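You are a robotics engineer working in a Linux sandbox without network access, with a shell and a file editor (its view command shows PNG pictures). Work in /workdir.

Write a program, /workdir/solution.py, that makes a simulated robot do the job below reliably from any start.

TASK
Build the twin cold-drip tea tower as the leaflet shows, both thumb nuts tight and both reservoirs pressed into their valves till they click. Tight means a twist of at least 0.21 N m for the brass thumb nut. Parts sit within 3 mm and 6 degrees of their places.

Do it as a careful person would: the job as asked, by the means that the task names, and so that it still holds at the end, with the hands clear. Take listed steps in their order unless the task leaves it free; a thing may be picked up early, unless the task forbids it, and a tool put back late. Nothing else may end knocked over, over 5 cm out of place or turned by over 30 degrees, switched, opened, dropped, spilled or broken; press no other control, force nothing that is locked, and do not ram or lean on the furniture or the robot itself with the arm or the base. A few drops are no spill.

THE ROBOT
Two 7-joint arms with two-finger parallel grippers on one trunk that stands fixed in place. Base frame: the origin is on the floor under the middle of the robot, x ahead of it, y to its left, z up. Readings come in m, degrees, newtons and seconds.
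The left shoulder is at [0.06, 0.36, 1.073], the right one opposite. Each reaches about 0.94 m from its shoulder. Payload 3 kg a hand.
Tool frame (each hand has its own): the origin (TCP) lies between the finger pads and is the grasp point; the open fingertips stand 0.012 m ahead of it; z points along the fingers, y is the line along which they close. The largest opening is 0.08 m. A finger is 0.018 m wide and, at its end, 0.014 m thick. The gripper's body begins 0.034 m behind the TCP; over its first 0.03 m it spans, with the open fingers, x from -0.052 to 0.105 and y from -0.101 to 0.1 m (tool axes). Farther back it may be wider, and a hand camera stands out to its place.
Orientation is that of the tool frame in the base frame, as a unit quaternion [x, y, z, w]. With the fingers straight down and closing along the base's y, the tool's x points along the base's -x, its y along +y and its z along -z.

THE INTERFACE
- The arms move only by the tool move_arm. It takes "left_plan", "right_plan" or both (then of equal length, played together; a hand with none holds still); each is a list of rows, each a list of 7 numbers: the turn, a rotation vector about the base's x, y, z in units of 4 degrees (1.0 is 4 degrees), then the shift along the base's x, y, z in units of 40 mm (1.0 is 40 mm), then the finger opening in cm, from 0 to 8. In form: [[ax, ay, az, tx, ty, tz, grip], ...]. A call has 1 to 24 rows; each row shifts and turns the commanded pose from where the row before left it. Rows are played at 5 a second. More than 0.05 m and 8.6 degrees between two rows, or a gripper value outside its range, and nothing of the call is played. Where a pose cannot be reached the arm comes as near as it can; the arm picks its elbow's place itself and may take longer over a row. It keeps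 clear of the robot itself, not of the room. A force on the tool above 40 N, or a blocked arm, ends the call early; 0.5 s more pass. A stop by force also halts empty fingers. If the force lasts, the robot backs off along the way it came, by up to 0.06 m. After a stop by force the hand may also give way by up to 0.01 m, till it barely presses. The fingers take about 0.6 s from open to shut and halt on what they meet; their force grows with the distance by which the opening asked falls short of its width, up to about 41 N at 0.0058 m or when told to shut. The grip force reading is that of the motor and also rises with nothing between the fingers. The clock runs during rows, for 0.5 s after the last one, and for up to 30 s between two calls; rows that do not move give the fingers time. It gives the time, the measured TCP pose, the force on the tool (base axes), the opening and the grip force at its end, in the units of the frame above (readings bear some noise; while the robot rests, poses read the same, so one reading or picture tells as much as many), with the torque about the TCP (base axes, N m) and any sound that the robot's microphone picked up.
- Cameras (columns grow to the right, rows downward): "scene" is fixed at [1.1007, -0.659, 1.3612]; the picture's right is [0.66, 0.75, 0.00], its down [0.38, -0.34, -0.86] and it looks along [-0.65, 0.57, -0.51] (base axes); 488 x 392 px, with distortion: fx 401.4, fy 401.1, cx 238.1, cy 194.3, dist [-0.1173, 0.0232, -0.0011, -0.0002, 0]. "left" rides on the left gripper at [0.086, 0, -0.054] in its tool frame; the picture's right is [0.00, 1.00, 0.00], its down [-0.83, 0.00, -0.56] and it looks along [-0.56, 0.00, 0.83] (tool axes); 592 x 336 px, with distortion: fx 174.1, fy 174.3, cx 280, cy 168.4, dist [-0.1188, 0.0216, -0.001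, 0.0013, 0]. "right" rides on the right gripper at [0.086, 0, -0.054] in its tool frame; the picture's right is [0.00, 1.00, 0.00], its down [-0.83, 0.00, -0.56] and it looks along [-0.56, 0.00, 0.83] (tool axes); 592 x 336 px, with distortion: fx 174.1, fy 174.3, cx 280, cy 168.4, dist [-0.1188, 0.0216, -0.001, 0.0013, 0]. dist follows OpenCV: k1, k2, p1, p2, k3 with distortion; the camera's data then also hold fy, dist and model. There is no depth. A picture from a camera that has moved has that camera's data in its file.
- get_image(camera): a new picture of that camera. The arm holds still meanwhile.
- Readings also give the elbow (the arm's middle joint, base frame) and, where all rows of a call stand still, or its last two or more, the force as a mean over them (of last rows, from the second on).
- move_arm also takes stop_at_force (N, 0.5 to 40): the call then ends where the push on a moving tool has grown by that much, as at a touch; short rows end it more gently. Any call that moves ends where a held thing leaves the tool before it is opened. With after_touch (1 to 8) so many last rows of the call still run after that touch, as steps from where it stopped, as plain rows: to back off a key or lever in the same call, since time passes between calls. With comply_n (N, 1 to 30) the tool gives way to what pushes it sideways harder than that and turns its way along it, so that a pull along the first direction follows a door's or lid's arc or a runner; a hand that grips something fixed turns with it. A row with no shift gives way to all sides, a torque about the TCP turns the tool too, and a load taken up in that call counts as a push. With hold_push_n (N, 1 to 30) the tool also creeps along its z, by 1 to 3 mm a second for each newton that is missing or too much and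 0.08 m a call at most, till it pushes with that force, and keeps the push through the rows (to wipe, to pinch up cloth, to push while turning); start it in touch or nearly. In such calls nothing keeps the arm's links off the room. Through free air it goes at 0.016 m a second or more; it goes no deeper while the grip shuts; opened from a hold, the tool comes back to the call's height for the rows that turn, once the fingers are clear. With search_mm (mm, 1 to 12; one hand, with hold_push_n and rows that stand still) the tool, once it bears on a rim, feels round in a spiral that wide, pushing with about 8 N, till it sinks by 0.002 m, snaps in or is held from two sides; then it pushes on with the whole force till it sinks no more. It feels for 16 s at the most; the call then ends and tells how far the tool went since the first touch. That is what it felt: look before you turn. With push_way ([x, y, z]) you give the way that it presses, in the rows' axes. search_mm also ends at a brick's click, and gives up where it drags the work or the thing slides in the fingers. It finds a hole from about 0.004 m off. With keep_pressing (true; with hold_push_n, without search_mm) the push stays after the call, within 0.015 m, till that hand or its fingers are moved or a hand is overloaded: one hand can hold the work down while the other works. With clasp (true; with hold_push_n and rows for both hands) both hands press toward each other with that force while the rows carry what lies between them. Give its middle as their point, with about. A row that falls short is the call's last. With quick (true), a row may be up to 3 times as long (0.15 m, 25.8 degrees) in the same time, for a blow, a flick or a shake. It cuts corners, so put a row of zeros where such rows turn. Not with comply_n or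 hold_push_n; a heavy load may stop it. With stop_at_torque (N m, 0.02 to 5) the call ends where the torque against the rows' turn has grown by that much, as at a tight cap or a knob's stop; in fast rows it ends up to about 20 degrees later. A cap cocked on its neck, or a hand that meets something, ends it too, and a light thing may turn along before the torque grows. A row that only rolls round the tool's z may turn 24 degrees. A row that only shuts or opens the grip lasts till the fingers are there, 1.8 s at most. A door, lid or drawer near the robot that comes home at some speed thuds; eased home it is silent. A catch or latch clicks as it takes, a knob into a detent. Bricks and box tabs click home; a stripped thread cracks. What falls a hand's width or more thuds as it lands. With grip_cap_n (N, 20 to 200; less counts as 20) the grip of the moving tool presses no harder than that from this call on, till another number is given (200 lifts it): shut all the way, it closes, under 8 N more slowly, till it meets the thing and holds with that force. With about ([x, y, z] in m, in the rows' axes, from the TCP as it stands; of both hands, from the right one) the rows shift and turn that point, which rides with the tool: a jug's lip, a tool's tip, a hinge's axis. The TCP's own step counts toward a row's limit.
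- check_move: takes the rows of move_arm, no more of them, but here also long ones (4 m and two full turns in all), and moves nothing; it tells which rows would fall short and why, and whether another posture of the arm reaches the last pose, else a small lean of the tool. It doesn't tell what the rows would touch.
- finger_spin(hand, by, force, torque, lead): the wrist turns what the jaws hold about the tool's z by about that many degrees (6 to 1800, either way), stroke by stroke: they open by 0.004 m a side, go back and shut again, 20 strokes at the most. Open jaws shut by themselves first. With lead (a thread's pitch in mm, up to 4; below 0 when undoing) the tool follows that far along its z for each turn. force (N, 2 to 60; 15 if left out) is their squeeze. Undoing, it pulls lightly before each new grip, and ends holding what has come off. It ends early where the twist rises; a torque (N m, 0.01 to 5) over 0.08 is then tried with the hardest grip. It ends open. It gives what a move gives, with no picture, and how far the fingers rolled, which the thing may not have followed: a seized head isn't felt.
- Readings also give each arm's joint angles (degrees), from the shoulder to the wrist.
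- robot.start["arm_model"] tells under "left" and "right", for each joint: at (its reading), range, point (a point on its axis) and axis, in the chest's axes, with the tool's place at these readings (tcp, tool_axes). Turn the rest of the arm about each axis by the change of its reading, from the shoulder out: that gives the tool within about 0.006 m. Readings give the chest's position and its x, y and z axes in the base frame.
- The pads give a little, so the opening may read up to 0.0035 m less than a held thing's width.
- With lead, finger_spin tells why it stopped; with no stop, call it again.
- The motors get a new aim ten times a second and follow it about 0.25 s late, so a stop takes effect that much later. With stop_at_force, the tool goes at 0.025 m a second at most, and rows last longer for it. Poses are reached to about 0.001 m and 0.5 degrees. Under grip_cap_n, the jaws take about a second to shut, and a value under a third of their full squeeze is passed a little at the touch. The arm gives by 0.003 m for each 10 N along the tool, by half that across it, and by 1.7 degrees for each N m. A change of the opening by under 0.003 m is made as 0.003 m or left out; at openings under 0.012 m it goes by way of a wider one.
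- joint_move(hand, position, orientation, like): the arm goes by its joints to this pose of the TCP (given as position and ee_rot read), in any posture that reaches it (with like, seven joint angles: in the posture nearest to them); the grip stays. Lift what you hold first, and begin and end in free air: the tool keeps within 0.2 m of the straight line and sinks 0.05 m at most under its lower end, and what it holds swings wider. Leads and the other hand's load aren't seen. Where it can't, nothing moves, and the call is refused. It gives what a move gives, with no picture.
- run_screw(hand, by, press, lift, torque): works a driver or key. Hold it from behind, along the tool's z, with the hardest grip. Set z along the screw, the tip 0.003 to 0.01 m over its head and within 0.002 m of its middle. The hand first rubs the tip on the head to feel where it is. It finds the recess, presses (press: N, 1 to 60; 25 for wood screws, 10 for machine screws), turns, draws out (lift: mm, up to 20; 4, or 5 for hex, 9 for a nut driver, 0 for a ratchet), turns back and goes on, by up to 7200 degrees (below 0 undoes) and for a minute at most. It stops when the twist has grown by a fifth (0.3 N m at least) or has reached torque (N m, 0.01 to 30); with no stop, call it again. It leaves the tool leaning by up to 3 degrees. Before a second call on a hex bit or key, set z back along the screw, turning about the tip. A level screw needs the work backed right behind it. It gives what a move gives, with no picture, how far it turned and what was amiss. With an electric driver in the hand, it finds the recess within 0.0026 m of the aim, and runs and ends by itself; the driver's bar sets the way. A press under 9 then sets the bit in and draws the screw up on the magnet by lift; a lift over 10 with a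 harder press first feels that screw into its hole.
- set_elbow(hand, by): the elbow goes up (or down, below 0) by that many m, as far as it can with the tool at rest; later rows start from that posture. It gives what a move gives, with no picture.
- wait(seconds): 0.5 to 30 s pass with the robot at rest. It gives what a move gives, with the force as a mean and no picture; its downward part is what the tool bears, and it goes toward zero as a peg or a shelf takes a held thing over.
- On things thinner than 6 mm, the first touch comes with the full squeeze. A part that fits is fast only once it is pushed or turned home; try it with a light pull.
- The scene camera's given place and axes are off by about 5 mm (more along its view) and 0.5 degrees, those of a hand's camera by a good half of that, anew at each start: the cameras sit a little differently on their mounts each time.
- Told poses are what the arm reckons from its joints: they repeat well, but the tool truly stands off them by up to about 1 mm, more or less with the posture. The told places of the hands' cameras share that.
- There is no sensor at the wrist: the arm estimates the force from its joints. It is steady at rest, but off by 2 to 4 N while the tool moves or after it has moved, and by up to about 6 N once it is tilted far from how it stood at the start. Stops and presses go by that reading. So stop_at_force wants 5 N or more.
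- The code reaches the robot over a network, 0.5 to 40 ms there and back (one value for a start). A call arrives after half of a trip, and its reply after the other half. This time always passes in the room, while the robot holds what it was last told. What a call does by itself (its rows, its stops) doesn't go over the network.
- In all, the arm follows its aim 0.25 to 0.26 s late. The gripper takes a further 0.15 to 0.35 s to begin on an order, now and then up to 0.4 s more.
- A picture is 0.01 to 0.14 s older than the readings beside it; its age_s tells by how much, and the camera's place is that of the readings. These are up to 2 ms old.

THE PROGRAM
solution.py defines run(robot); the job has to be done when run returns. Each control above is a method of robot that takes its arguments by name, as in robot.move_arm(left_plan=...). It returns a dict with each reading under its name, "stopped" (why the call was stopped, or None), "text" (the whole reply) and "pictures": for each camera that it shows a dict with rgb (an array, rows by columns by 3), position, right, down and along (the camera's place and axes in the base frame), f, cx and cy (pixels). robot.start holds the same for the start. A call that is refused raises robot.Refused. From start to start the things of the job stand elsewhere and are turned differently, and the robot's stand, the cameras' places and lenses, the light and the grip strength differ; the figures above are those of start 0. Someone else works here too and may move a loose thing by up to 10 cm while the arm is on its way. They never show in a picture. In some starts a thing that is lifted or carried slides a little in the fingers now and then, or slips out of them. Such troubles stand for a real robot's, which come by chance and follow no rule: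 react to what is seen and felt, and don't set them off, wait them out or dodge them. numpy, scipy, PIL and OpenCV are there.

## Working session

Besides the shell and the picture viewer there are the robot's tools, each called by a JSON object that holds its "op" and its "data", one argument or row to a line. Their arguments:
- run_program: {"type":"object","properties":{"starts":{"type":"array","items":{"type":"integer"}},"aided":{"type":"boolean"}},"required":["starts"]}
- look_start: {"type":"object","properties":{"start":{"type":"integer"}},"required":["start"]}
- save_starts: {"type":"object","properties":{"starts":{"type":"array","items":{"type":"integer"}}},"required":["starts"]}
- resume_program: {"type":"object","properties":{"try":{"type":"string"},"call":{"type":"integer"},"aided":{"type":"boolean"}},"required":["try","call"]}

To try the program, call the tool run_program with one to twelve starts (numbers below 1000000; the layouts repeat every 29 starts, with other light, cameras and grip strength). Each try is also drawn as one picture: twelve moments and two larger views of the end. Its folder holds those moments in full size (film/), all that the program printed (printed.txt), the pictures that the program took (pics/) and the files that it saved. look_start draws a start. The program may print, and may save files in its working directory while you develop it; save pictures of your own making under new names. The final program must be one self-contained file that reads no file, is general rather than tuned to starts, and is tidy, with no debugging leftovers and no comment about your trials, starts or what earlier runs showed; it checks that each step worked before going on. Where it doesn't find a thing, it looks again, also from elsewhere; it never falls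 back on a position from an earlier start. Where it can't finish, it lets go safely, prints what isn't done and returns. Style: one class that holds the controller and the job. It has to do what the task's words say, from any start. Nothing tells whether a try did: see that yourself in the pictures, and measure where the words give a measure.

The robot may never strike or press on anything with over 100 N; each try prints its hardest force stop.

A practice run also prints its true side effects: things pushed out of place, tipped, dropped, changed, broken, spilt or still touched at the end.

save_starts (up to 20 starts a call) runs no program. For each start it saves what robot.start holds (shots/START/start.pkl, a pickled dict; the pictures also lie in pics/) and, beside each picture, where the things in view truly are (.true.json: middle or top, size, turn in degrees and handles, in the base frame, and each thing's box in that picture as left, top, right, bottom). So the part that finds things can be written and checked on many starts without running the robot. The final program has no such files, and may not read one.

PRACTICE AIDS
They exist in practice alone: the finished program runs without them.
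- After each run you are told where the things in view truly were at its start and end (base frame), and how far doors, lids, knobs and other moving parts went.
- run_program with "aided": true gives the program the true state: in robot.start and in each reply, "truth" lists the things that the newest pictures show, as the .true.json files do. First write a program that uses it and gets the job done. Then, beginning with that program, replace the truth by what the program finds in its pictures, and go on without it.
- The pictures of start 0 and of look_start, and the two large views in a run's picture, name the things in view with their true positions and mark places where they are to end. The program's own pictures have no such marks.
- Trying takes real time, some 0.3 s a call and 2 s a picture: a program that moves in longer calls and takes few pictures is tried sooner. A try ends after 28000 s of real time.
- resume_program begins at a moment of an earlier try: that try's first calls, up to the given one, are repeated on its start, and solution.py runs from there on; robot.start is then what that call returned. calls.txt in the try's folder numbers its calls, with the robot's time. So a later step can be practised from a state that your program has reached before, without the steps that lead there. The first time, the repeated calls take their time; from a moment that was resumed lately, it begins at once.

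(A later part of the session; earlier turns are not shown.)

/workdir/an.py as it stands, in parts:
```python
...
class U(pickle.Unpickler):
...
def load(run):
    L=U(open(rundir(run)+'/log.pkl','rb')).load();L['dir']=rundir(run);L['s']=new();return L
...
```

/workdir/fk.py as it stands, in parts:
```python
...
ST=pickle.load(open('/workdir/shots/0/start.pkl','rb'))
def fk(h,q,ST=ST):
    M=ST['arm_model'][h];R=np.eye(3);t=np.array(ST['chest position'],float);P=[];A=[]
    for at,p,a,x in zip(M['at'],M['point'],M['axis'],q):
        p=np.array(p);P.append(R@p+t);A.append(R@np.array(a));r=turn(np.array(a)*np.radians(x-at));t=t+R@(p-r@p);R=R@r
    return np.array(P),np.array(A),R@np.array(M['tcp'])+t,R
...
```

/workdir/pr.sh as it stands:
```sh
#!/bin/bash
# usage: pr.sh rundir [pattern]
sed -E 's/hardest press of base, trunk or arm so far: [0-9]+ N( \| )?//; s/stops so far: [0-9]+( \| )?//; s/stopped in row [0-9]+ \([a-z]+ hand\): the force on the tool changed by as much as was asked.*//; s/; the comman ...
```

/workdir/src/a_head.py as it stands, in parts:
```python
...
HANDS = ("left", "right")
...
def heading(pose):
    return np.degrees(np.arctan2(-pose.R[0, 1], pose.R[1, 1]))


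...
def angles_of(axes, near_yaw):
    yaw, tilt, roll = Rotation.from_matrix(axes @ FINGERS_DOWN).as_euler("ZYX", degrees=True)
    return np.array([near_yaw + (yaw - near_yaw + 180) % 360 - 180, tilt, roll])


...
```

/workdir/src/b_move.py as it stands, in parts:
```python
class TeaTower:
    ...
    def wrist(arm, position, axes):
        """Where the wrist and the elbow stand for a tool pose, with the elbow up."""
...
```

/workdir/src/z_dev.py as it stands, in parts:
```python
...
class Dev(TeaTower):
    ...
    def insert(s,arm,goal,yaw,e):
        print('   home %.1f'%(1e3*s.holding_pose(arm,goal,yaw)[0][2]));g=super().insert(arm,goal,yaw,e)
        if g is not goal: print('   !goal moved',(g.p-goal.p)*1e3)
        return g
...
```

{"op": "run_program", "data": {
  "starts": [76,85],
  "aided": true
}}

```text
start 76: the program ran to its end; ended at 1641 s after 861 calls; force stops 0; side effects: none; picture: runs/027_start76/film.png
truly, at the start (base frame, m): tower base middle [0.575, -0.011, 0.865], turned 6.0 degrees; tower shelf middle [0.655, 0.218, 0.759], turned -1.0 degrees; glass beaker middle [0.341, -0.117, 0.773], turned 81.0 degrees; amber brew glass middle [0.574, 0.105, 0.791], turned 1.0 degrees; white filter middle [0.433, -0.167, 0.772], turned 21.0 degrees; brass spacer middle [0.741, 0.034, 0.786], turned -2.0 degrees; black drip valve middle [0.484, 0.105, 0.77], turned 1.0 degrees; wooden lid middle [0.343, 0.144, 0.754], turned 23.0 degrees; tower shelf middle [0.656, 0.304, 0.759], turned -1.0 degrees; glass beaker middle [0.888, 0.08, 0.773], turned -100.0 degrees; amber brew glass middle [0.674, 0.117, 0.791], turned -1.0 degrees; white filter middle [0.637, -0.128, 0.772], turned -107.0 degrees; brass spacer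 middle [0.841, -0.01, 0.786], turned -8.0 degrees; black drip valve middle [0.764, 0.115, 0.77], turned -1.0 degrees; wooden lid middle [0.419, 0.285, 0.754], turned -142.0 degrees; brass thumb nut middle [0.541, -0.137, 0.748], turned 155.0 degrees
truly, at the end (base frame, m): tower base middle [0.573, -0.009, 0.865], turned 7.0 degrees; tower shelf middle [0.572, -0.009, 0.859], turned -174.0 degrees; glass beaker middle [0.531, -0.014, 0.794], turned 125.0 degrees; amber brew glass middle [0.53, -0.014, 0.882], turned 9.0 degrees; white filter middle [0.53, -0.015, 0.904], turned 30.0 degrees; brass spacer middle [0.684, 0.003, 0.913], turned 107.0 degrees; black drip valve middle [0.614, -0.006, 0.968], turned 44.0 degrees; wooden lid middle [0.614, -0.005, 1.063], turned -21.0 degrees; tower shelf middle [0.573, -0.01, 0.966], turned 6.0 degrees; glass beaker middle [0.614, -0.003, 0.794], turned -83.0 degrees; amber brew glass middle [0.614, -0.005, 0.882], turned 15.0 degrees; white filter middle [0.614, -0.005, 0.904], turned -124.0 degrees; brass spacer middle [0.462, -0.022, 0.913], turned -32.0 degrees; black drip valve middle [0.532, -0.014, 0.968], turned 34.0 degrees; wooden lid middle [0.532, -0.014, 1.063], turned -136.0 degrees; brass thumb nut middle [0.461, -0.022, 0.982], turned 112.0 degrees

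   home 1075.8
   lower #830 1086.8->1063.8 at 1075.8 TOUCH F [1.3, 1.0, 1.4] M [0.1, 0.05, 0.23] w14.6
   fingers 25.0 -> 24.6 gf 0.1
     inspect      #834 p [ 532.9  -15.1 1075.3] d [ 0.4  0.1 -0.2] [0.01 0.01 0.  ] q0.71 n112
TAKE #834 t1605 real3524 lid left [344. 143. 767.] tilt 24 along 0 aside 0 roll 0 yaws -37 -81 gap 11.2 
     approach.locate #837 p [343.6 143.4 767. ] d [-0.4  0.  -0.4] [0. 0. 0.] q0.87 n70
     is_there     #837 p [343.6 143.3 766.6] d [ 0.1 -0.1 -0.4] [0. 0. 0.] q0.87 n72
     approach.locate #839 p [343.4 143.4 766.2] d [-0.2  0.  -0.8] [ 0.  0. -0.] q0.79 n179
     is_there     #839 p [343.4 143.4 765.6] d [ 0.  -0.1 -0.6] [-0.  0. -0.] q0.78 n104
   lower #841 798.8->768.8 at 769.1  F [1.5, -0.9, 1.5] M [0.32, 0.25, 0.21] w34.8
     is_there     #842 p [343.7 143.4 766. ] d [ 0.3 -0.1 -0.2] [0.   0.01 0.  ] q0.64 n100
   fingers 0.0 -> 14.6 gf 34.0
     grip         #844 p [-0.4  0.5  2.8] d [-0.2  0.5 -0.1] [0.   0.04 0.  ] q0.65 n81
   lower #845 768.9->803.9 at 803.8  F [1.6, -0.3, 1.0] M [0.02, 0.2, 0.11] w14.6
 FIT #845 lid 0.042
     check_grip   #848 p [-0.4  0.5  2.8] d [ 0. -0.  0.] [ 0. -0.  0.] q0.55 n66
     check_grip   #848 p [-0.3  0.5  3.2] d [ 0.1 -0.   0.4] [ 0.   -1.68  0.  ] q0.63 n74
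   grip #848 [-0.4  0.5  2.8] tilt 0.1 w14.6 true-belief [ 1.9 -0.5 -1.7] tilt 0
     find_tower   #848 p [574.   -9.9 765.6] d [-0.2  0.9 -0.4] [0.02 0.02 0.33] q0.63 n264
     aim          #848 p [ 615.2   -6.6 1055.7] d [-0.5 -1.5  0.2] [ 0.  0. -0.] q0.82 n101
     check_grip   #851 p [-0.4  0.5  2.8] d [0. 0. 0.] [-0. -0. -0.] q0.52 n62
     check_grip   #851 p [-0.3  0.6  3.3] d [0.1 0.1 0.5] [-0.01 -1.64 -0.  ] q0.61 n72
   grip #851 [-0.4  0.5  2.8] tilt 0.2 w14.6 true-belief [ 2.1 -0.1 -0.8] tilt 0
     aim          #851 p [ 615.2   -6.6 1056.2] d [-0.5 -1.4  0.7] [ 0.01 -0.01 -0.  ] q0.72 n154
     check_grip   #853 p [-0.4  0.5  2.8] d [-0.  0.  0.] [-0. -0. -0.] q0.49 n56
     check_grip   #853 p [-0.3  0.6  3.4] d [0.1 0.  0.6] [-0.   -2.04 -0.  ] q0.55 n65
   grip #853 [-0.4  0.5  2.8] tilt 0.2 w14.6 true-belief [ 2.  -0.6 -1.7] tilt 0
     aim          #853 p [ 615.3   -6.6 1056. ] d [-0.5 -1.4  0.5] [ 0.02 -0.02 -0.  ] q0.69 n189
   home 1078.2
   lower #855 1089.2->1066.2 at 1077.6 TOUCH F [0.8, 0.0, 0.8] M [0.08, 0.07, 0.19] w14.6
   fingers 25.0 -> 24.6 gf 0.1
     inspect      #859 p [ 615.2   -6.4 1075. ] d [-0.1  0.1 -0.5] [ 0.  0. -0.] q0.63 n84
The tower is built.
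END #861 t1641 real3592 filled 18

start 85: the program ran to its end; ended at 1628 s after 800 calls; force stops 0; side effects: none; picture: runs/027_start85/film.png
truly, at the start (base frame, m): tower base middle [0.5, -0.069, 0.865], turned 2.0 degrees; tower shelf middle [0.642, 0.165, 0.759], turned 4.0 degrees; glass beaker middle [0.314, -0.198, 0.773], turned -51.0 degrees; amber brew glass middle [0.535, 0.053, 0.791], turned 0.0 degrees; white filter middle [0.408, -0.195, 0.772], turned 51.0 degrees; brass spacer middle [0.673, -0.035, 0.786], turned -21.0 degrees; black drip valve middle [0.445, 0.053, 0.77], turned 0.0 degrees; wooden lid middle [0.292, 0.021, 0.754], turned -32.0 degrees; tower shelf middle [0.636, 0.25, 0.759], turned 4.0 degrees; glass beaker middle [0.837, -0.057, 0.773], turned 1.0 degrees; amber brew glass middle [0.659, 0.057, 0.791], turned -4.0 degrees; white filter middle [0.856, -0.148, 0.772], turned -25.0 degrees; brass spacer middle [0.778, -0.031, 0.786], turned 4.0 degrees; black drip valve middle [0.749, 0.05, 0.77], turned -4.0 degrees; wooden lid middle [0.321, 0.147, 0.754], turned -69.0 degrees; brass thumb nut middle [0.588, -0.243, 0.748], turned 92.0 degrees
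truly, at the end (base frame, m): tower base middle [0.5, -0.069, 0.865], turned 2.0 degrees; tower shelf middle [0.501, -0.069, 0.859], turned -178.0 degrees; glass beaker middle [0.459, -0.071, 0.794], turned -68.0 degrees; amber brew glass middle [0.459, -0.071, 0.882], turned -99.0 degrees; white filter middle [0.458, -0.072, 0.904], turned 42.0 degrees; brass spacer middle [0.389, -0.073, 0.913], turned 40.0 degrees; black drip valve middle [0.458, -0.071, 0.968], turned 3.0 degrees; wooden lid middle [0.292, 0.021, 0.754], turned -32.0 degrees; tower shelf middle [0.5, -0.069, 0.966], turned -178.0 degrees; glass beaker middle [0.542, -0.067, 0.794], turned -153.0 degrees; amber brew glass middle [0.544, -0.068, 0.882], turned 4.0 degrees; white filter middle [0.544, -0.067, 0.904], turned -20.0 degrees; brass spacer middle [0.613, -0.065, 0.913], turned -46.0 degrees; black drip valve middle [0.543, -0.068, 0.968], turned -22.0 degrees; wooden lid middle [0.321, 0.147, 0.754], turned -69.0 degrees; brass thumb nut middle [0.389, -0.073, 0.982], turned 99.0 degrees
09]
 mount right [ 3.06  1.05 -0.76] [-0.48 -0.27  0.06]
Setback: no reservoir can be reached.
   untwist #747 right [-37.1, -28.5, 22.5, 128.9, 10.8, 78.0, -19.3] -> [-17.2, -26.2, 6.1, 129.1, 2.9, 77.0, -12.3] [-0.001, -0.3319, 1.393]
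     find_tower   #762 p [501.3 -70.2 766.3] d [ 0.1 -0.1  0.3] [-0.06  0.06  0.08] q0.66 n1966
     find_tower   #762 p [501.7 -60.4 766. ] d [-2.3 -8.4  0. ] [-0.01 -0.01  1.08] q0.23 n677
     find_tower   #762 p [498.8 -20.2 766. ] d [-1.2 -8.2 -0. ] [-0.01 -0.01 -0.28] q0.18 n563
     find_tower   #762 p [404.  -22.8 766.5] d [ 8.  -4.8  0.5] [ 0.   -0.   -0.04] q0.16 n368
SURVEY #762 tower [501.3 -70.2 766. ] 2.06 lid(292,19|0.94) lid(322,146|0.82) rese~(478,-187|0.71)
 mount left [-6.31 -2.47  7.69] [ 0.13  0.   -0.09]
 mount right [ 3.06  1.05 -0.76] [-0.48 -0.27  0.06]
Setback: no reservoir can be reached.
     find_tower   #779 p [501.2 -70.  766.3] d [-0.   0.1  0.3] [-0.07  0.06 -0.08] q0.68 n2260
     find_tower   #779 p [495.7 -31.1 765.5] d [-2.3 -1.1 -0.5] [ 0.   -0.    0.24] q0.15 n502
     find_tower   #779 p [501.3 -70.1 766.3] d [-2.7 -4.1  0.3] [-0.07  0.06  1.98] q0.67 n2235
     find_tower   #779 p [880.3 -49.3 766.7] d [-3.7  0.7  0.7] [ 0.    0.   -0.19] q0.11 n260
SURVEY #779 tower [501.2 -70.  766. ] 1.98 lid(292,20|0.92) lid(321,145|0.75) rese~(545,-185|0.66)
 mount left [-6.31 -2.47  7.69] [ 0.13  0.   -0.09]
 mount right [ 3.06  1.05 -0.76] [-0.48 -0.27  0.06]
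Setback: no reservoir can be reached.
   untwist #781 left [-24.9, -29.3, 18.9, 130.2, 9.5, 77.8, -10.4] -> [-7.9, -27.2, 5.4, 129.9, 2.5, 77.2, -3.8] [-0.0098, 0.3421, 1.3922]
   untwist #783 right [-37.0, -28.9, 22.4, 129.4, 11.0, 77.5, -19.4] -> [-17.4, -26.4, 6.5, 129.2, 2.8, 76.9, -12.1] [-0.001, -0.331, 1.393]
     find_tower   #798 p [501.2 -70.  766.3] d [-0.   0.1  0.3] [-0.04  0.09  0.  ] q0.65 n2050
     find_tower   #798 p [496.7 -35.2 766.5] d [ 0.7 -7.2  0.5] [-0.   -0.    0.15] q0.16 n506
     find_tower   #798 p [397.7 -25.1 766.4] d [ 5.7 -3.1  0.4] [ 0.01  0.01 -0.14] q0.15 n388
     find_tower   #798 p [494.   -2.3 766.1] d [-0.  -4.3  0.1] [-0.   -0.01  0.17] q0.13 n422
SURVEY #798 tower [501.2 -70.  766. ] 1.98 lid(293,20|0.87) lid(322,145|0.78) rese~(478,-187|0.68)
 mount left [-6.31 -2.47  7.69] [ 0.13  0.   -0.09]
 mount right [ 3.06  1.05 -0.76] [-0.48 -0.27  0.06]
Setback: no reservoir can be reached.
Not done: a reservoir is not fitted; a lid is not fitted; a lid is not fitted.
END #800 t1628 real3446 filled 15
```

```bash
cd /workdir; W=250 ./pr.sh 027_start76 'TAKE|Setback|!|TWIST|NUT|#[0-9]+ [a-z_]+:|While' | grep -v untwist | head -90
```

```text
TAKE #33 t42 real69 beaker left [ 342. -117.  806.] tilt 0 along 0 aside 0 roll 0 yaws -59 -22 gap 3.9 spot [398. 213. 799.]
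  !TRUTH #50 beaker [0.371, 0.224, 0.813] tilt 62 off 1
TAKE #53 t83 real142 spacer left [742.  33. 832.] tilt 0 along 0 aside 0 roll 0 yaws 6 -61 gap 13.8 spot [ 353. -124.  811.]
  !TRUTH #57 beaker [0.388, 0.206, 0.768] tilt 90 off 28
  !TRUTH #69 spacer [0.339, -0.097, 0.805] tilt 39 off 6
   !SLID #69 [0.8 0.4 2.4] tilt 38.9 w17.0 true-belief [ 0.5 -0.1  0.6] tilt 39
  !TRUTH #77 spacer [0.342, -0.103, 0.749] tilt 90 off 22
TAKE #90 t128 real245 beaker left [421. 194. 769.] tilt -43 along 0 aside 0 roll 0 yaws -22 -210 gap 12.1 
   #105 move_arm: stopped in row 4 (left hand): the held thing left the tool
Setback: the beaker slipped out of the fingers.
  !TRUTH #110 beaker [0.346, 0.223, 0.773] tilt 0 off 48
TAKE #123 t184 real361 spacer left [321. -63. 749.] tilt 110 along 5 aside 0 roll 0 yaws -61 60 gap 11.6 spot [ 317. -140.  749.]
  !TRUTH #135 spacer [0.343, -0.103, 0.749] tilt 90 off 3
  !TRUTH #140 spacer [0.341, -0.1, 0.775] tilt 90 off 1
TAKE #144 t248 real456 beaker left [347. 223. 806.] tilt 24 along 0 aside 0 roll 0 yaws 3 -38 gap 19.6 
  !TRUTH #149 spacer [0.339, -0.099, 0.749] tilt 90 off 1
TAKE #171 t284 real536 beaker left [888.  79. 806.] tilt -32 along 0 aside 0 roll 0 yaws -43 -29 gap 10.2 
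TAKE #198 t320 real618 shelf left [655. 217. 767.] tilt -2 along 35 aside 0 roll 0 yaws -181 6 gap 3.9 
   !SLID #219 [35.1  0.5  6.1] tilt 3.9 w51.8 true-belief [0.7 0.1 0.4] tilt 4
TAKE #246 t400 real789 brew glass left [575. 106. 832.] tilt 0 along 0 aside 0 roll 0 yaws -50 -38 gap 20.2 
   !SLID #261 [ 2.   0.5 -6.3] tilt 0.9 w52.1 true-belief [ 1.3 -0.4  1.4] tilt 1
TAKE #274 t439 real867 brew glass left [675. 117. 832.] tilt 0 along 0 aside 0 roll 0 yaws -50 -33 gap 21.8 
TAKE #302 t475 real961 filter right [ 435. -167.  805.] tilt 0 along 0 aside 0 roll 0 yaws 27 36 gap 5.0 
TAKE #334 t520 real1067 filter right [ 639. -129.  805.] tilt 0 along 0 aside 0 roll 0 yaws 58 40 gap 5.0 
TAKE #363 t560 real1153 spacer left [ 317. -140.  749.] tilt -63 along -5 aside 0 roll 0 yaws -120 -43 gap 9.7 
   #377 move_arm: stopped in row 7 (left hand): the held thing left the tool
Setback: the spacer slipped out of the fingers.
TAKE #396 t599 real1228 spacer left [ 318. -141.  748.] tilt -63 along -6 aside 0 roll 0 yaws -119 -43 gap 9.7 
   #411 move_arm: the left forearm leant on something, up to 40 N | stopped in row 15 (left hand): the arm was blocked (forearm on something outside)
   #412 move_arm: the left forearm leant on something, up to 25 N
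Setback: the left arm's move ended early (stopped in row 15 (left hand): the arm was blocked (forearm on something outside)).
  !TRUTH #416 spacer [0.34, -0.1, 0.772] tilt 92 off 3
   !SLID #416 [-5.   0.5  7.9] tilt 88.5 w17.3 true-belief [ 1.5 -0.9  0.9] tilt 92
TAKE #439 t674 real1350 spacer right [842. -11. 832.] tilt -40 along 0 aside 0 roll 0 yaws 72 40 gap 9.7 
   #469 move_arm: the right tool went since the first touch: [-0.0016, -0.0004, -0.0004]
   !SLID #470 [0.8 0.6 5.2] tilt 0.7 w17.0 true-belief [ 0.9  0.9 -0.1] tilt 1
   !goal moved [-2.36 -1.04  0.  ]
TAKE #476 t758 real1537 spacer right [364. -61. 748.] tilt -80 along -6 aside 0 roll 0 yaws 60 -20 gap 13.0 spot [ 663. -156.  749.]
  !TRUTH #492 spacer [0.618, -0.139, 0.777] tilt 93 off 4
TAKE #496 t802 real1601 spacer right [ 663. -156.  749.] tilt -63 along -5 aside 0 roll 0 yaws -20 122 gap 9.7 
  !TRUTH #500 spacer [0.619, -0.138, 0.749] tilt 90 off 2
  !TRUTH #507 spacer [0.62, -0.136, 0.749] tilt 90 off 2
TAKE #530 t853 real1709 shelf left [656. 303. 767.] tilt 14 along 35 aside -5 roll 6 yaws -1 7 gap 4.2 
   !SLID #546 [33.8  0.7 13.7] tilt 2.1 w52.1 true-belief [0.8 0.4 0.2] tilt 2
   !SLID #557 [33.7  0.7 13.8] tilt 1.2 w52.1 true-belief [0.9 0.1 0.1] tilt 0
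TAKE #571 t917 real1841 nut right [ 808. -154.  757.] tilt -8 along 0 aside 0 roll 0 yaws 47 30 gap 6.5 
TAKE #600 t957 real1918 nut right [ 686.    4. 1000.] tilt 0 along 0 aside 0 roll 0 yaws 30 30 gap 6.0 
   #608 finger_spin: fingers rolled: 1010.0 | strokes: 7
   #610 finger_spin: fingers rolled: 890.0 | strokes: 6
   #612 finger_spin: fingers rolled: 324.0 | strokes: 4 | stopped: the twist at the wrist rose to the torque asked for
  TWIST 0.29 [-0.03, -0.04, 0.07, 0.07, 0.1, 0.05, 0.11, 0.04, 0.23, 0.35, 0.28, 0.3, 0.34, 0.39, 0.34, 0.21, 0.45, 0.28, 0.39, 0.35, -0.02] [28.4, 28.4, 28.4, 28.4, 28.4, 28.4, 28.4, 28.6, 28.6, 28.6, 28.6, 28.6, 28.9, 38.9]
  NUT short 1.6 z 990.0 True
TAKE #636 t1154 real2415 nut right [ 543. -137.  756.] tilt -8 along 0 aside 0 roll 0 yaws 49 40 gap 6.5 
TAKE #665 t1190 real2495 nut right [ 463.  -22. 1000.] tilt 0 along 0 aside 0 roll 0 yaws 40 40 gap 6.0 
   #673 finger_spin: fingers rolled: 990.0 | strokes: 7
   #675 finger_spin: fingers rolled: 900.0 | strokes: 6
   #677 finger_spin: fingers rolled: 383.0 | strokes: 6 | stopped: the twist at the wrist rose to the torque asked for
  TWIST 0.34 [-0.07, 0.01, 0.06, 0.19, 0.03, -0.08, 0.01, -0.06, -0.01, 0.05, 0.15, 0.04, 0.11, 0.43, 0.34, 0.02] [28.1, 28.1, 28.1, 28.1, 28.1, 28.1, 28.1, 28.4, 39.4]
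  NUT short 0.6 z 988.5 True
TAKE #696 t1396 real2995 valve left [485. 104. 792.] tilt 0 along 0 aside 0 roll 0 yaws -75 -33 gap 4.0 
TAKE #725 t1436 real3092 valve left [764. 114. 791.] tilt -16 along 0 aside 0 roll 0 yaws -67 -38 gap 4.3 
   #748 move_arm: the left tool went since the first touch: [-0.0001, -0.0009, 0.0]
   !goal moved [-0.01 -1.02  0.  ]
TAKE #755 t1490 real3254 reservoir left [375.  20. 821.] tilt 0 along 0 aside 0 roll 0 yaws -43 -38 gap 18.4 
   #777 move_arm: heard: snap | 
TAKE #781 t1526 real3351 reservoir right [780. -43. 821.] tilt -24 along 0 aside 0 roll 0 yaws 104 45 gap 15.2 
   !SLID #801 [-4.7  0.5 -4.9] tilt 0.4 w55.6
   #804 move_arm: heard: snap | 
TAKE #808 t1569 real3457 lid left [420. 284. 767.] tilt 0 along 0 aside 0 roll 0 yaws -44 -38 gap 10.0 
TAKE #834 t1605 real3524 lid left [344. 143. 767.] tilt 24 along 0 aside 0 roll 0 yaws -37 -81 gap 11.2 
```

```bash
cd /workdir && W=250 ./pr.sh 027_start85 'TAKE|Setback|!|TWIST|NUT|#[0-9]+ [a-z_]+:|While| mount' | grep -v untwist | uniq | head -70
```

```text
 mount left [-6.31 -2.47  7.69] [ 0.13  0.   -0.09]
 mount right [ 3.06  1.05 -0.76] [-0.48 -0.27  0.06]
TAKE #33 t42 real71 brew glass left [536.  53. 832.] tilt -16 along 0 aside 0 roll 0 yaws -33 -45 gap 4.3 spot [438. 163. 806.]
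  !TRUTH #50 brew glass [0.415, 0.184, 0.808] tilt 48 off 1
TAKE #53 t80 real138 reservoir right [ 734. -105.  823.] tilt -32 along 0 aside 0 roll 0 yaws 129 5 gap 4.8 spot [ 504. -178.  809.]
  !TRUTH #58 brew glass [0.443, 0.17, 0.767] tilt 90 off 41
   !SLID #70 [-2.8  0.1 -7.3] tilt 43.0 w55.5
 mount left [-6.31 -2.47  7.69] [ 0.13  0.   -0.09]
 mount right [ 3.06  1.05 -0.76] [-0.48 -0.27  0.06]
TAKE #91 t127 real257 beaker right [ 315. -199.  806.] tilt 24 along 0 aside 0 roll 0 yaws 56 40 gap 14.9 
TAKE #117 t191 real356 beaker right [838. -58. 805.] tilt 36 along 0 aside 0 roll 0 yaws -95 111 gap 4.1 
   !SLID #139 [ 3.9 -0.3 -0.6] tilt 1.1 w55.3 true-belief [-2.6  1.1 -1.1] tilt 0
TAKE #148 t233 real449 shelf left [642. 163. 766.] tilt 0 along 45 aside 0 roll 0 yaws -176 2 gap 4.4 
TAKE #192 t311 real636 brew glass left [659.  57. 832.] tilt 0 along 0 aside 0 roll 0 yaws -51 -42 gap 20.6 
TAKE #220 t347 real715 brew glass left [474. 141. 766.] tilt -63 along 0 aside 0 roll 0 yaws -43 -37 gap 1.6 spot [536.  53. 832.]
  !TRUTH #231 brew glass [0.442, 0.17, 0.767] tilt 90 off 2
Setback: the left arm's move ended early (it fell short).
  !TRUTH #240 brew glass [0.443, 0.168, 0.793] tilt 92 off 1
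  !TRUTH #249 brew glass [0.44, 0.167, 0.767] tilt 90 off 3
 mount left [-6.31 -2.47  7.69] [ 0.13  0.   -0.09]
 mount right [ 3.06  1.05 -0.76] [-0.48 -0.27  0.06]
TAKE #262 t400 real851 brew glass left [470. 137. 766.] tilt -63 along 0 aside 0 roll 0 yaws -45 -131 gap 2.4 spot [660.  56. 832.]
TAKE #285 t460 real955 brew glass left [660.  56. 832.] tilt 0 along 0 aside 0 roll 0 yaws -51 -43 gap 19.2 
TAKE #314 t501 real1063 filter right [ 409. -197.  804.] tilt 0 along 0 aside 0 roll 0 yaws 45 36 gap 5.0 
TAKE #346 t546 real1156 filter right [ 857. -150.  804.] tilt -16 along 0 aside 0 roll 0 yaws 27 31 gap 5.9 
TAKE #375 t585 real1236 spacer right [779. -33. 832.] tilt -8 along 0 aside 0 roll 0 yaws 80 28 gap 5.9 
TAKE #407 t632 real1327 spacer right [673. -36. 831.] tilt 16 along 0 aside 0 roll 0 yaws -16 41 gap 7.7 
TAKE #439 t676 real1426 shelf left [636. 250. 767.] tilt 16 along 5 aside 5 roll -2 yaws -176 2 gap 5.5 
TAKE #481 t742 real1559 nut right [ 589. -245.  757.] tilt 0 along 0 aside 0 roll 0 yaws 4 41 gap 6.0 
TAKE #509 t778 real1628 nut right [ 390.  -75. 1000.] tilt 0 along 0 aside 0 roll 0 yaws 41 41 gap 6.0 
   #517 finger_spin: fingers rolled: 1040.0 | strokes: 7
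   #519 finger_spin: fingers rolled: 900.0 | strokes: 6
   #521 finger_spin: fingers rolled: 255.0 | strokes: 4 | stopped: the twist at the wrist rose to the torque asked for
  TWIST 0.34 [-0.01, 0.09, 0.09, -0.06, -0.12, -0.03, -0.12, -0.08, 0.1, 0.14, 0.22, 0.37, 0.02] [28.0, 28.0, 28.0, 28.0, 28.0, 39.0]
  NUT short 5.6 z 994.6 True
TAKE #537 t971 real2064 nut right [ 626. -174.  757.] tilt -24 along 0 aside 0 roll 0 yaws 130 28 gap 7.2 
TAKE #565 t1007 real2137 nut right [ 613.  -66. 1000.] tilt 0 along 0 aside 0 roll 0 yaws 28 28 gap 6.0 
   #573 finger_spin: fingers rolled: 1000.0 | strokes: 7
   #575 finger_spin: fingers rolled: 900.0 | strokes: 6
   #577 finger_spin: fingers rolled: 358.0 | strokes: 6 | stopped: the twist at the wrist rose to the torque asked for
  TWIST 0.33 [-0.01, -0.09, -0.13, 0.04, 0.04, 0.0, -0.06, -0.11, 0.11, 0.09, 0.08, 0.25, 0.36, -0.12] [28.0, 28.0, 28.0, 28.0, 28.0, 28.0, 39.0]
  NUT short 4.2 z 994.0 True
TAKE #594 t1211 real2623 valve left [445.  52. 792.] tilt 0 along 0 aside 0 roll 0 yaws -51 -47 gap 3.7 
TAKE #623 t1251 real2701 valve left [749.  49. 791.] tilt -16 along 0 aside 0 roll 0 yaws -24 -42 gap 4.7 
TAKE #650 t1288 real2772 reservoir left [ 305. -100.  821.] tilt 0 along 0 aside 0 roll 0 yaws 34 -47 gap 15.7 
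   #672 move_arm: heard: snap | 
Setback: no reservoir can be reached.
 mount left [-6.31 -2.47  7.69] [ 0.13  0.   -0.09]
 mount right [ 3.06  1.05 -0.76] [-0.48 -0.27  0.06]
Setback: no reservoir can be reached.
 mount left [-6.31 -2.47  7.69] [ 0.13  0.   -0.09]
 mount right [ 3.06  1.05 -0.76] [-0.48 -0.27  0.06]
Setback: no reservoir can be reached.
 mount left [-6.31 -2.47  7.69] [ 0.13  0.   -0.09]
 mount right [ 3.06  1.05 -0.76] [-0.48 -0.27  0.06]
Setback: no reservoir can be reached.
 mount left [-6.31 -2.47  7.69] [ 0.13  0.   -0.09]
 mount right [ 3.06  1.05 -0.76] [-0.48 -0.27  0.06]
Setback: no reservoir can be reached.
 mount left [-6.31 -2.47  7.69] [ 0.13  0.   -0.09]
 mount right [ 3.06  1.05 -0.76] [-0.48 -0.27  0.06]
Setback: no reservoir can be reached.
 mount left [-6.31 -2.47  7.69] [ 0.13  0.   -0.09]
 mount right [ 3.06  1.05 -0.76] [-0.48 -0.27  0.06]
Setback: no reservoir can be reached.
 mount left [-6.31 -2.47  7.69] [ 0.13  0.   -0.09]
 mount right [ 3.06  1.05 -0.76] [-0.48 -0.27  0.06]
Setback: no reservoir can be reached.
```

View /workdir/runs/027_start76/film.png

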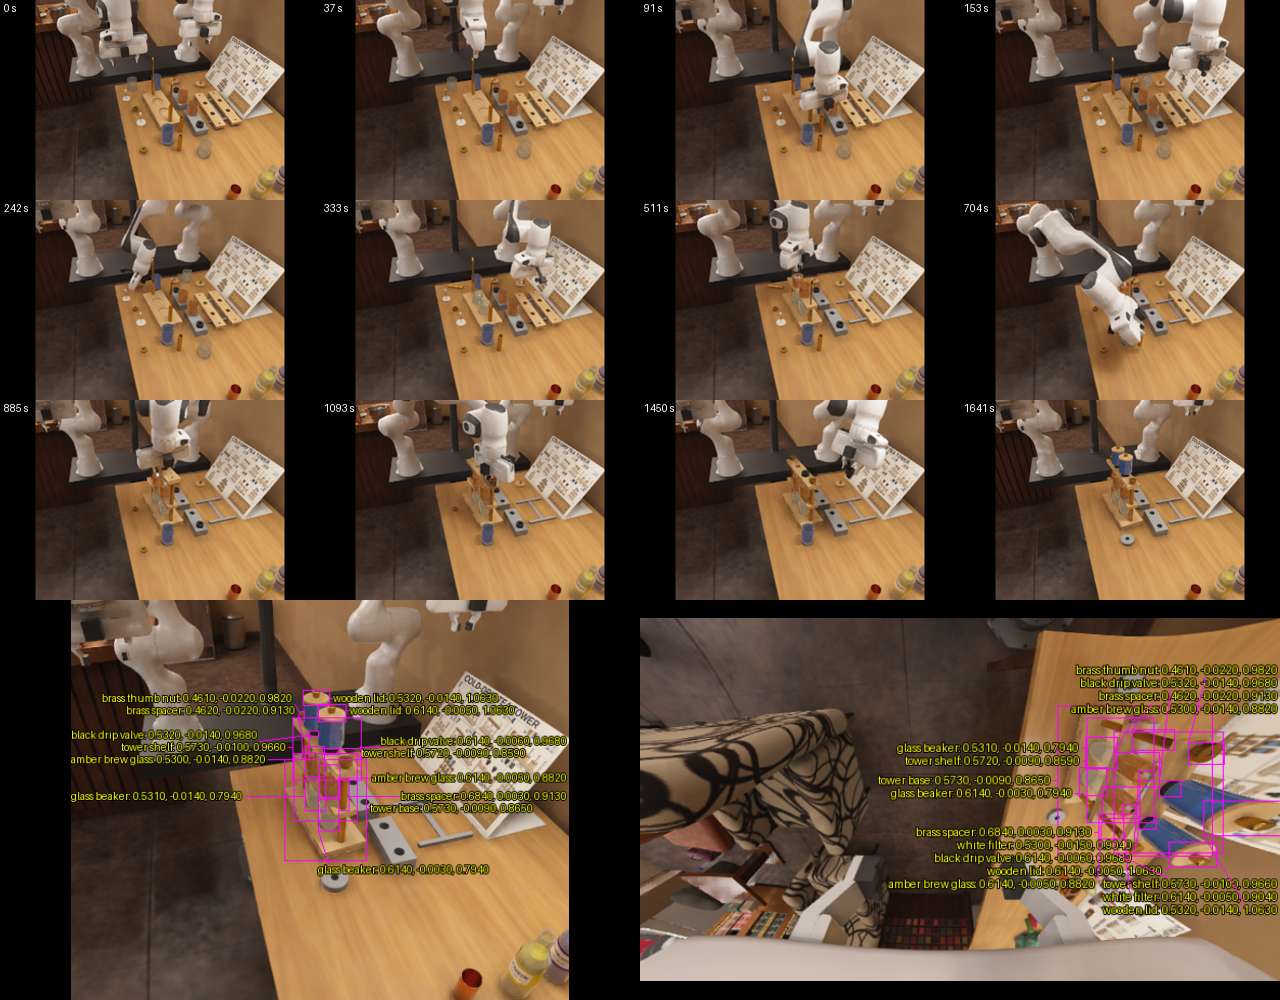

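```bash
cd /workdir && cat /tmp/c.py; python /tmp/c.py 027_start76 406 414 left; python /tmp/c.py 027_start85 231 238 left; cat fk.py | head -40; ls runs/027_start76/film
```

```text
import sys;sys.path.insert(0,'/workdir')
from an import *
L=load(sys.argv[1]);a,b=int(sys.argv[2]),int(sys.argv[3]);h=sys.argv[4]
for n,name,k,r in L['calls']:
    if a<=n<=b:
        R=Rotation.from_quat(r[h+'_ee_rot']).as_matrix()
        print(n,name,len(k.get(h+'_plan',[])),'t%.1f'%r['t'],np.array(r[h+'_position'])*1e3,angles_of(R,0),'F',r[h+'_wrist_force'],'M',r[h+'_moment'],'w%.1f'%(r[h+'_grip_width']*1e3),r[h+'_grasp_force'],r.get('heard') or '',r['stopped'] or '')
407 move_arm 3 t630.2 [ 317.5 -142.3  757.7] [-119.36   27.02   -0.15] F [2.7, -0.3, -1.1] M [0.3, 0.16, 0.18] w17.3 33.9  
409 move_arm 8 t632.4 [ 317.3 -142.   792.6] [-119.51   27.24   -0.33] F [1.5, 1.5, -2.6] M [0.15, 0.22, 0.08] w17.3 34.0  
410 move_arm 9 t634.7 [ 316.6 -141.7 1116.8] [-119.51   27.24   -0.33] F [1.6, 1.0, -3.0] M [-0.04, 0.2, 0.13] w17.3 34.3  
411 move_arm 19 t638.2 [ 495.4  190.3 1115.6] [-55.26 -49.12   1.82] F [1.6, 2.2, -3.6] M [-0.11, -0.06, -0.27] w17.3 34.2  stopped in row 15 (left hand): the arm was blocked (forearm on something outside); the commanded pose is now the measured one
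412 move_arm 4 t639.6 [ 466.6  138.4 1115.5] [-55.56 -49.25   1.73] F [1.0, 2.1, -3.0] M [0.06, -0.05, -0.16] w17.3 33.5  
413 move_arm 7 t641.5 [ 466.6  137.4 1146. ] [-55.56 -49.25   1.73] F [1.8, 2.3, -4.0] M [0.12, -0.04, -0.41] w17.3 34.0  
414 move_arm 13 t644.9 [ 317.1 -140.1 1118.7] [-119.94   27.09    0.3 ] F [1.3, 1.4, -1.8] M [0.0, 0.13, 0.09] w17.3 33.4  
232 move_arm 8 t360.2 [467.5 144.6 803.8] [-43.27  27.48  -0.07] F [1.2, -1.4, -2.6] M [0.16, 0.14, 0.04] w52.0 31.9  
233 move_arm 8 t362.3 [ 467.5  145.3 1102.1] [-43.27  27.48  -0.07] F [0.4, -2.0, -2.4] M [0.19, -0.05, 0.06] w52.0 31.6  
234 move_arm 12 t365.3 [ 532.9   55.7 1101.9] [-37.45 -62.57   0.82] F [-0.4, -1.0, 4.8] M [0.43, 0.44, -0.11] w52.0 31.9  
235 joint_move 0 t367.5 [ 533.5   53.8 1101.4] [-36.61 -62.97  -0.29] F [-0.9, -1.0, 5.2] M [0.58, 0.53, 0.1] w52.0 31.4  
236 move_arm 10 t370.2 [ 533.4   53.6 1069.7] [-37.03 -61.94   0.05] F [-1.1, -0.9, 5.2] M [0.48, 0.41, 0.06] w52.0 32.3  
237 move_arm 7 t372.1 [ 533.5   54.2 1099.9] [-36.76 -61.9   -0.11] F [0.3, -0.5, 3.6] M [0.34, 0.39, -0.05] w52.0 31.9  
238 move_arm 12 t375.5 [ 469.2  144.1 1102.9] [-43.18  29.13  -0.07] F [1.0, -1.7, -3.0] M [0.34, 0.12, 0.11] w52.0 32.0  
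from an import *
ST=pickle.load(open('/workdir/shots/0/start.pkl','rb'))
def fk(h,q,ST=ST):
    M=ST['arm_model'][h];R=np.eye(3);t=np.array(ST['chest position'],float);P=[];A=[]
    for at,p,a,x in zip(M['at'],M['point'],M['axis'],q):
        p=np.array(p);P.append(R@p+t);A.append(R@np.array(a));r=turn(np.array(a)*np.radians(x-at));t=t+R@(p-r@p);R=R@r
    return np.array(P),np.array(A),R@np.array(M['tcp'])+t,R
if __name__=='__main__':
    print(ST['arm_model'])
    for q,rod in (([23.7, 57.3, 7.4, 68.5, -9.1, 38.1, 4.3],(0.622,-0.066,0.99)),([9.4, 39.1, 23.2, 103.7, -21.8, 34.1, -2.8],(0.479,0.007,0.99))):
        P,A,t,R=fk('left',q);print(P.round(3),A,t.round(3))
        d=np.array(rod)-P[5];print('rod in link5: along forearm',(d@A[4]*1000).round(),'j6 axis',(d@A[5]*1000).round(),'third',(d@np.cross(A[4],A[5])*1000).round())
00_0s.png
01_37s.png
02_91s.png
03_153s.png
04_242s.png
05_333s.png
06_511s.png
07_704s.png
08_885s.png
09_1093s.png
10_1450s.png
11_1641s.png
```

```bash
cd /workdir && export OMP_NUM_THREADS=1 && cat > /tmp/k.py <<'EOF'
import sys;sys.path.insert(0,'/workdir')
from fk import *
for run,a,b in (('027_start76',410,412),('027_start85',233,237)):
    L=load(run);s=L['s']
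    for n,name,k,r in L['calls']:
        if a<=n<=b:
            q=r['left_joint angles'];P,A,t,R=fk('left',q);ax=Rotation.from_quat(r['left_ee_rot']).as_matrix()
            w=s.wrist(s.arms['left'],np.array(r['left_position']),ax)
            print(n,q,'elbow',r['left_elbow'],'wrist',(P[5]*1e3).round(),'model',(w.centre*1e3).round(),(w.elbow*1e3).round(),'skew %.2f'%(w.forearm@w.left),'fo %.2f'%(w.forearm@w.out))
    S=U(open(sorted(glob.glob(L['dir']+'/state*'))[-1],'rb')).load()['vars'];print(S['leaflet'].p,heading(S['leaflet']))
print(ST['arm_model']['left']['range'])
EOF
python /tmp/k.py; W=200 ./pr.sh 027_start85 | sed -n '/TAKE #220/,/SURVEY/p' | grep -v check_grip | head -40
```

```text
410 [63.7, 12.2, 7.3, 95.1, -21.3, 91.8, -45.4] elbow [0.116, 0.224, 1.3651] wrist [ 243. -146. 1330.] model [ 239. -147. 1328.] [ 109.  221. 1365.] skew -0.05 fo 1.00
411 [53.8, -35.8, -33.6, 156.9, 30.4, 13.3, -63.4] elbow [0.0201, 0.491, 1.369] wrist [ 323.  290. 1219.] model [ 323.  280. 1229.] [ -20.  384. 1389.] skew 0.17 fo 0.44
412 [56.0, -34.8, -26.3, 159.2, 32.4, 8.2, -57.3] elbow [0.0232, 0.4799, 1.375] wrist [ 295.  246. 1213.] model [ 294.  240. 1219.] [ -22.  402. 1386.] skew 0.16 fo 0.31
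[0.55 0.35 0.74] 0.6905986772818417
233 [33.6, 0.8, -3.1, 110.4, -5.8, 95.6, -11.9] elbow [0.135, 0.3161, 1.3878] wrist [ 469.  119. 1326.] model [ 468.  118. 1325.] [ 135.  316. 1388.] skew -0.02 fo 0.99
234 [87.6, -7.8, -54.9, 151.0, -0.5, -28.9, -7.3] elbow [0.1281, 0.359, 1.393] wrist [ 347.  180. 1119.] model [ 347.  181. 1120.] [ 109.  329. 1394.] skew 0.10 fo -0.48
235 [41.0, -3.7, -12.7, 150.2, -14.8, -30.0, 8.3] elbow [0.1171, 0.3339, 1.393] wrist [ 362.  198. 1118.] model [ 345.  175. 1118.] [ 110.  327. 1394.] skew 0.13 fo -0.48
236 [124.5, -11.3, -89.4, 151.1, 6.8, -33.2, -16.5] elbow [0.163, 0.363, 1.3829] wrist [ 341.  168. 1093.] model [ 340.  167. 1093.] [ 128.  313. 1389.] skew 0.18 fo -0.52
237 [104.2, -12.9, -67.3, 150.3, 12.7, -28.3, -21.5] elbow [0.143, 0.3801, 1.3882] wrist [ 338.  162. 1125.] model [ 349.  182. 1120.] [ 110.  329. 1394.] skew 0.10 fo -0.47
[0.5  0.31 0.74] -0.9109556182374244
[[-164.0, 164.0], [-99.0, 99.0], [-164.0, 164.0], [6.0, 174.0], [-164.0, 164.0], [-33.0, 179.0], [-209.0, 119.0]]
TAKE #220 t347 real715 brew glass left [474. 141. 766.] tilt -63 along 0 aside 0 roll 0 yaws -43 -37 gap 1.6 spot [536.  53. 832.]
     approach.locate #224 p [473.2 139.7 765.7] d [-0.4 -1.6  0.1] [ 0.77  0.82 -0.4 ] q0.55 n102
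     is_there     #224 p [473.2 139.7 765.7] d [-0.  0.  0.] [ 0.  0. -0.] q0.55 n102
     approach.locate #226 p [473.  139.9 766.4] d [-0.2  0.2  0.8] [-0.02 -0.02  0.05] q0.51 n281
     is_there     #226 p [472.9 140.  766.7] d [-0.1  0.1  0.3] [-0.01 -0.01 -0.01] q0.49 n180
   lower #228 799.2->769.2 at 769.3  F [0.0, -0.5, 0.3] M [0.06, 0.04, 0.21] w74.0
     is_there     #229 p [473.1 140.4 767. ] d [0.1 0.4 0.6] [-0.01 -0.01  0.08] q0.41 n190
   fingers 0.0 -> 52.0 gf 32.6
  !TRUTH #231 brew glass [0.442, 0.17, 0.767] tilt 90 off 2
     grip         #231 p [-5.8 -0.  -0.7] d [ 0.8 -0.  -0.5] [ 0.06 -0.16 -0.04] q0.54 n187
   lower #232 769.3->804.3 at 803.6  F [1.2, -1.4, -2.6] M [0.16, 0.14, 0.04] w52.0
   untwist #235 left [87.6, -7.8, -54.9, 151.0, -0.5, -28.9, -7.3] -> [41.0, -3.7, -12.7, 150.2, -14.8, -30.0, 8.3] [0.1171, 0.3339, 1.393]
Setback: the left arm's move ended early (it fell short).
   lower #237 1069.5->1099.5 at 1099.7  F [0.3, -0.5, 3.6] M [0.34, 0.39, -0.05] w52.0
  !TRUTH #240 brew glass [0.443, 0.168, 0.793] tilt 92 off 1
   grip #240 [-5.8 -0.  -0.7] tilt 91.9 w52.0 true-belief [0.1 0.2 1.1] tilt 92
   home 768.6
   lower #242 774.6->756.6 at 769.1 TOUCH F [1.1, -0.4, 0.2] M [0.13, 0.1, 0.23] w52.0
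   fingers 64.0 -> 64.0 gf 0.0
  !TRUTH #249 brew glass [0.44, 0.167, 0.767] tilt 90 off 3
     find_tower   #262 p [501.3 -70.2 766.3] d [-0.2 -0.3  0.3] [-0.02  0.04 -0.17] q0.76 n2024
     find_tower   #262 p [639.  278.1 767. ] d [1.  4.1 1. ] [-0.02 -0.   -0.33] q0.28 n748
     find_tower   #262 p [642.6 237.3 765.8] d [ 2.6 -6.7 -0.2] [-0.    0.    0.04] q0.17 n515
     find_tower   #262 p [495.7 -32.5 766.3] d [-2.3  1.5  0.3] [ 0.   -0.    0.14] q0.14 n367
SURVEY #262 tower [501.3 -70.2 766. ] 1.91 lid(292,20|0.88) lid(322,145|0.77) rese(305,-100|0.62) rese~(545,-186|0.66) valv(749,49|0.92) valv(445,52|0.92) nut(626,-174|0.92) nut(589,-245|0.84) shel(63
```

```bash
cd /workdir && export OMP_NUM_THREADS=1 && cat > /tmp/k2.py <<'EOF'
import sys;sys.path.insert(0,'/workdir')
from fk import *
for run in ('024_start41','024_start62','025_start45','025_start61','026_start37','026_start63','027_start76','027_start85'):
    L=load(run);s=L['s'];C=L['calls']
    S=U(open(sorted(glob.glob(L['dir']+'/state*'))[-1],'rb')).load()['vars']
    print(run,'leaflet y %.3f'%S['leaflet'].p[1],'j6 min',min(min(r[h+'_joint angles'][5] for h in HANDS) for n,_,k,r in C))
    top=sorted(C,key=lambda c:-c[3]['left_elbow'][1]);seen=[]
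    for n,name,k,r in top:
        y=round(r['left_elbow'][1],2)
        if y<0.4 or any(abs(n-m)<12 for m in seen): continue
        seen.append(n);ax=Rotation.from_quat(r['left_ee_rot']).as_matrix();w=s.wrist(s.arms['left'],np.array(r['left_position']),ax)
        print('  ',n,name,len(k.get('left_plan',[])),'elbow y %.3f ideal %.3f'%(r['left_elbow'][1],w.elbow[1]),r['left_joint angles'][:3],(np.array(r['left_position'])*1e3).round(),angles_of(ax,0).round())
EOF
python /tmp/k2.py
```

```text
024_start41 leaflet y 0.311 j6 min 7.4
   220 move_arm 12 elbow y 0.407 ideal 0.358 [18.4, -28.4, -16.0] [ 470.  369. 1180.] [ 0. -0.  0.]
   232 move_arm 0 elbow y 0.407 ideal 0.358 [18.3, -28.3, -15.9] [ 470.  369. 1180.] [ 0. -0.  0.]
   244 move_arm 0 elbow y 0.407 ideal 0.358 [18.3, -28.3, -15.9] [ 470.  370. 1180.] [ 0. -0.  0.]
   284 move_arm 0 elbow y 0.400 ideal 0.358 [15.7, -27.9, -13.9] [ 470.  369. 1180.] [-0.  0. -0.]
   296 move_arm 1 elbow y 0.400 ideal 0.358 [15.7, -27.9, -14.0] [ 470.  369. 1180.] [-0.  0. -0.]
   1186 move_arm 8 elbow y 0.396 ideal 0.380 [23.0, -27.3, -6.0] [ 447.  248. 1108.] [-49.  -0.   0.]
024_start62 leaflet y 0.314 j6 min 12.2
   192 move_arm 12 elbow y 0.407 ideal 0.358 [18.5, -28.3, -16.4] [ 472.  370. 1180.] [ 0. -0. -0.]
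   204 move_arm 0 elbow y 0.407 ideal 0.358 [18.5, -28.2, -16.3] [ 472.  370. 1180.] [-0. -0. -0.]
   216 move_arm 0 elbow y 0.407 ideal 0.358 [18.4, -28.2, -16.3] [ 472.  370. 1180.] [-0. -0. -0.]
   228 move_arm 0 elbow y 0.407 ideal 0.358 [18.4, -28.2, -16.3] [ 472.  370. 1180.] [-0. -0. -0.]
   241 move_arm 0 elbow y 0.407 ideal 0.358 [18.4, -28.2, -16.2] [ 472.  370. 1180.] [-0. -0. -0.]
   254 move_arm 0 elbow y 0.407 ideal 0.358 [18.4, -28.2, -16.2] [ 472.  370. 1180.] [-0. -0. -0.]
   267 move_arm 0 elbow y 0.407 ideal 0.358 [18.4, -28.2, -16.2] [ 472.  370. 1180.] [-0. -0. -0.]
   279 move_arm 0 elbow y 0.407 ideal 0.358 [18.4, -28.2, -16.2] [ 472.  370. 1180.] [-0. -0. -0.]
   292 move_arm 0 elbow y 0.407 ideal 0.358 [18.3, -28.2, -16.2] [ 472.  370. 1180.] [-0. -0. -0.]
   305 move_arm 0 elbow y 0.407 ideal 0.358 [18.3, -28.2, -16.2] [ 472.  370. 1180.] [-0. -0. -0.]
   710 move_arm 11 elbow y 0.403 ideal 0.358 [16.7, -28.2, -15.0] [ 471.  370. 1180.] [-0. -0. -1.]
   722 move_arm 0 elbow y 0.403 ideal 0.358 [16.6, -28.2, -14.9] [ 471.  370. 1180.] [-1. -0. -0.]
   734 move_arm 0 elbow y 0.403 ideal 0.358 [16.6, -28.2, -14.9] [ 471.  370. 1180.] [-1. -0. -0.]
   747 move_arm 0 elbow y 0.403 ideal 0.358 [16.6, -28.2, -14.9] [ 471.  370. 1180.] [-1. -0. -0.]
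   759 move_arm 0 elbow y 0.403 ideal 0.358 [16.6, -28.2, -14.8] [ 471.  370. 1180.] [-1. -0. -0.]
025_start45 leaflet y 0.314 j6 min 10.5
   199 move_arm 1 elbow y 0.397 ideal 0.358 [14.2, -28.1, -12.7] [ 470.  370. 1180.] [ 0. -0.  0.]
025_start61 leaflet y 0.314 j6 min -12.6
   672 move_arm 0 elbow y 0.399 ideal 0.358 [15.3, -27.8, -13.7] [ 471.  369. 1180.] [-0.  0. -0.]
026_start37 leaflet y 0.316 j6 min 2.5
   313 move_arm 10 elbow y 0.421 ideal 0.359 [23.7, -29.4, -20.2] [ 471.  369. 1180.] [-0. -0.  0.]
   100 move_arm 0 elbow y 0.408 ideal 0.358 [18.7, -28.2, -16.4] [ 471.  370. 1178.] [ 0.  0. -0.]
   112 move_arm 0 elbow y 0.407 ideal 0.358 [18.6, -28.2, -16.4] [ 472.  369. 1179.] [-0.  0. -0.]
   138 move_arm 11 elbow y 0.400 ideal 0.359 [15.8, -27.7, -13.8] [ 472.  368. 1181.] [-0. -0.  0.]
   458 move_arm 16 elbow y 0.399 ideal 0.327 [-20.4, 46.9, 45.7] [ 779.  238. 1038.] [-120.  -10.    0.]
026_start63 leaflet y 0.304 j6 min -5.5
027_start76 leaflet y 0.352 j6 min -18.5
   411 move_arm 19 elbow y 0.491 ideal 0.384 [53.8, -35.8, -33.6] [ 495.  190. 1116.] [-55. -49.   2.]
   146 move_arm 9 elbow y 0.428 ideal 0.378 [41.3, -26.2, -20.4] [ 348.  225. 1038.] [ 3. 24. -0.]
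   379 move_arm 16 elbow y 0.426 ideal 0.358 [25.5, -29.6, -21.8] [ 470.  370. 1180.] [ 0. -0. -0.]
   822 move_arm 8 elbow y 0.400 ideal 0.381 [17.8, -33.8, -5.3] [ 420.  285. 1108.] [-44.   0.  -0.]
   158 move_arm 7 elbow y 0.397 ideal 0.383 [25.3, -27.3, -4.9] [ 347.  224. 1086.] [ 2. 24.  0.]
027_start85 leaflet y 0.310 j6 min -33.2
   316 move_arm 12 elbow y 0.418 ideal 0.358 [22.4, -29.2, -19.5] [ 469.  371. 1180.] [ 0. -0. -0.]
   555 move_arm 0 elbow y 0.401 ideal 0.358 [15.8, -28.0, -14.1] [ 470.  370. 1181.] [-0.  0. -0.]
   568 move_arm 0 elbow y 0.401 ideal 0.358 [15.8, -28.1, -14.1] [ 470.  370. 1181.] [-0.  0. -0.]
   539 move_arm 0 elbow y 0.401 ideal 0.358 [15.8, -28.1, -14.1] [ 470.  370. 1181.] [-0.  0. -0.]
   482 move_arm 12 elbow y 0.401 ideal 0.358 [16.0, -28.0, -14.4] [ 470.  371. 1181.] [-0.  0. -0.]
   497 move_arm 0 elbow y 0.401 ideal 0.358 [15.9, -28.0, -14.2] [ 470.  370. 1181.] [-0.  0. -0.]
   510 move_arm 0 elbow y 0.401 ideal 0.358 [15.9, -28.1, -14.2] [ 470.  370. 1181.] [-0.  0. -0.]
   523 move_arm 0 elbow y 0.401 ideal 0.358 [15.8, -28.0, -14.1] [ 470.  370. 1181.] [-0.  0. -0.]
   580 move_arm 0 elbow y 0.400 ideal 0.358 [15.7, -28.0, -14.0] [ 470.  370. 1181.] [-0.  0. -0.]
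   592 move_arm 0 elbow y 0.400 ideal 0.358 [15.7, -28.0, -14.0] [ 470.  370. 1181.] [-0.  0. -0.]
   677 move_arm 12 elbow y 0.398 ideal 0.358 [14.4, -28.2, -13.2] [ 469.  371. 1179.] [-0. -0. -0.]
   55 move_arm 8 elbow y 0.397 ideal 0.358 [14.5, -28.1, -13.0] [ 470.  371. 1182.] [-0. -0.  0.]
   67 move_arm 0 elbow y 0.397 ideal 0.358 [14.5, -27.9, -12.9] [ 470.  370. 1181.] [-0. -0.  0.]
```

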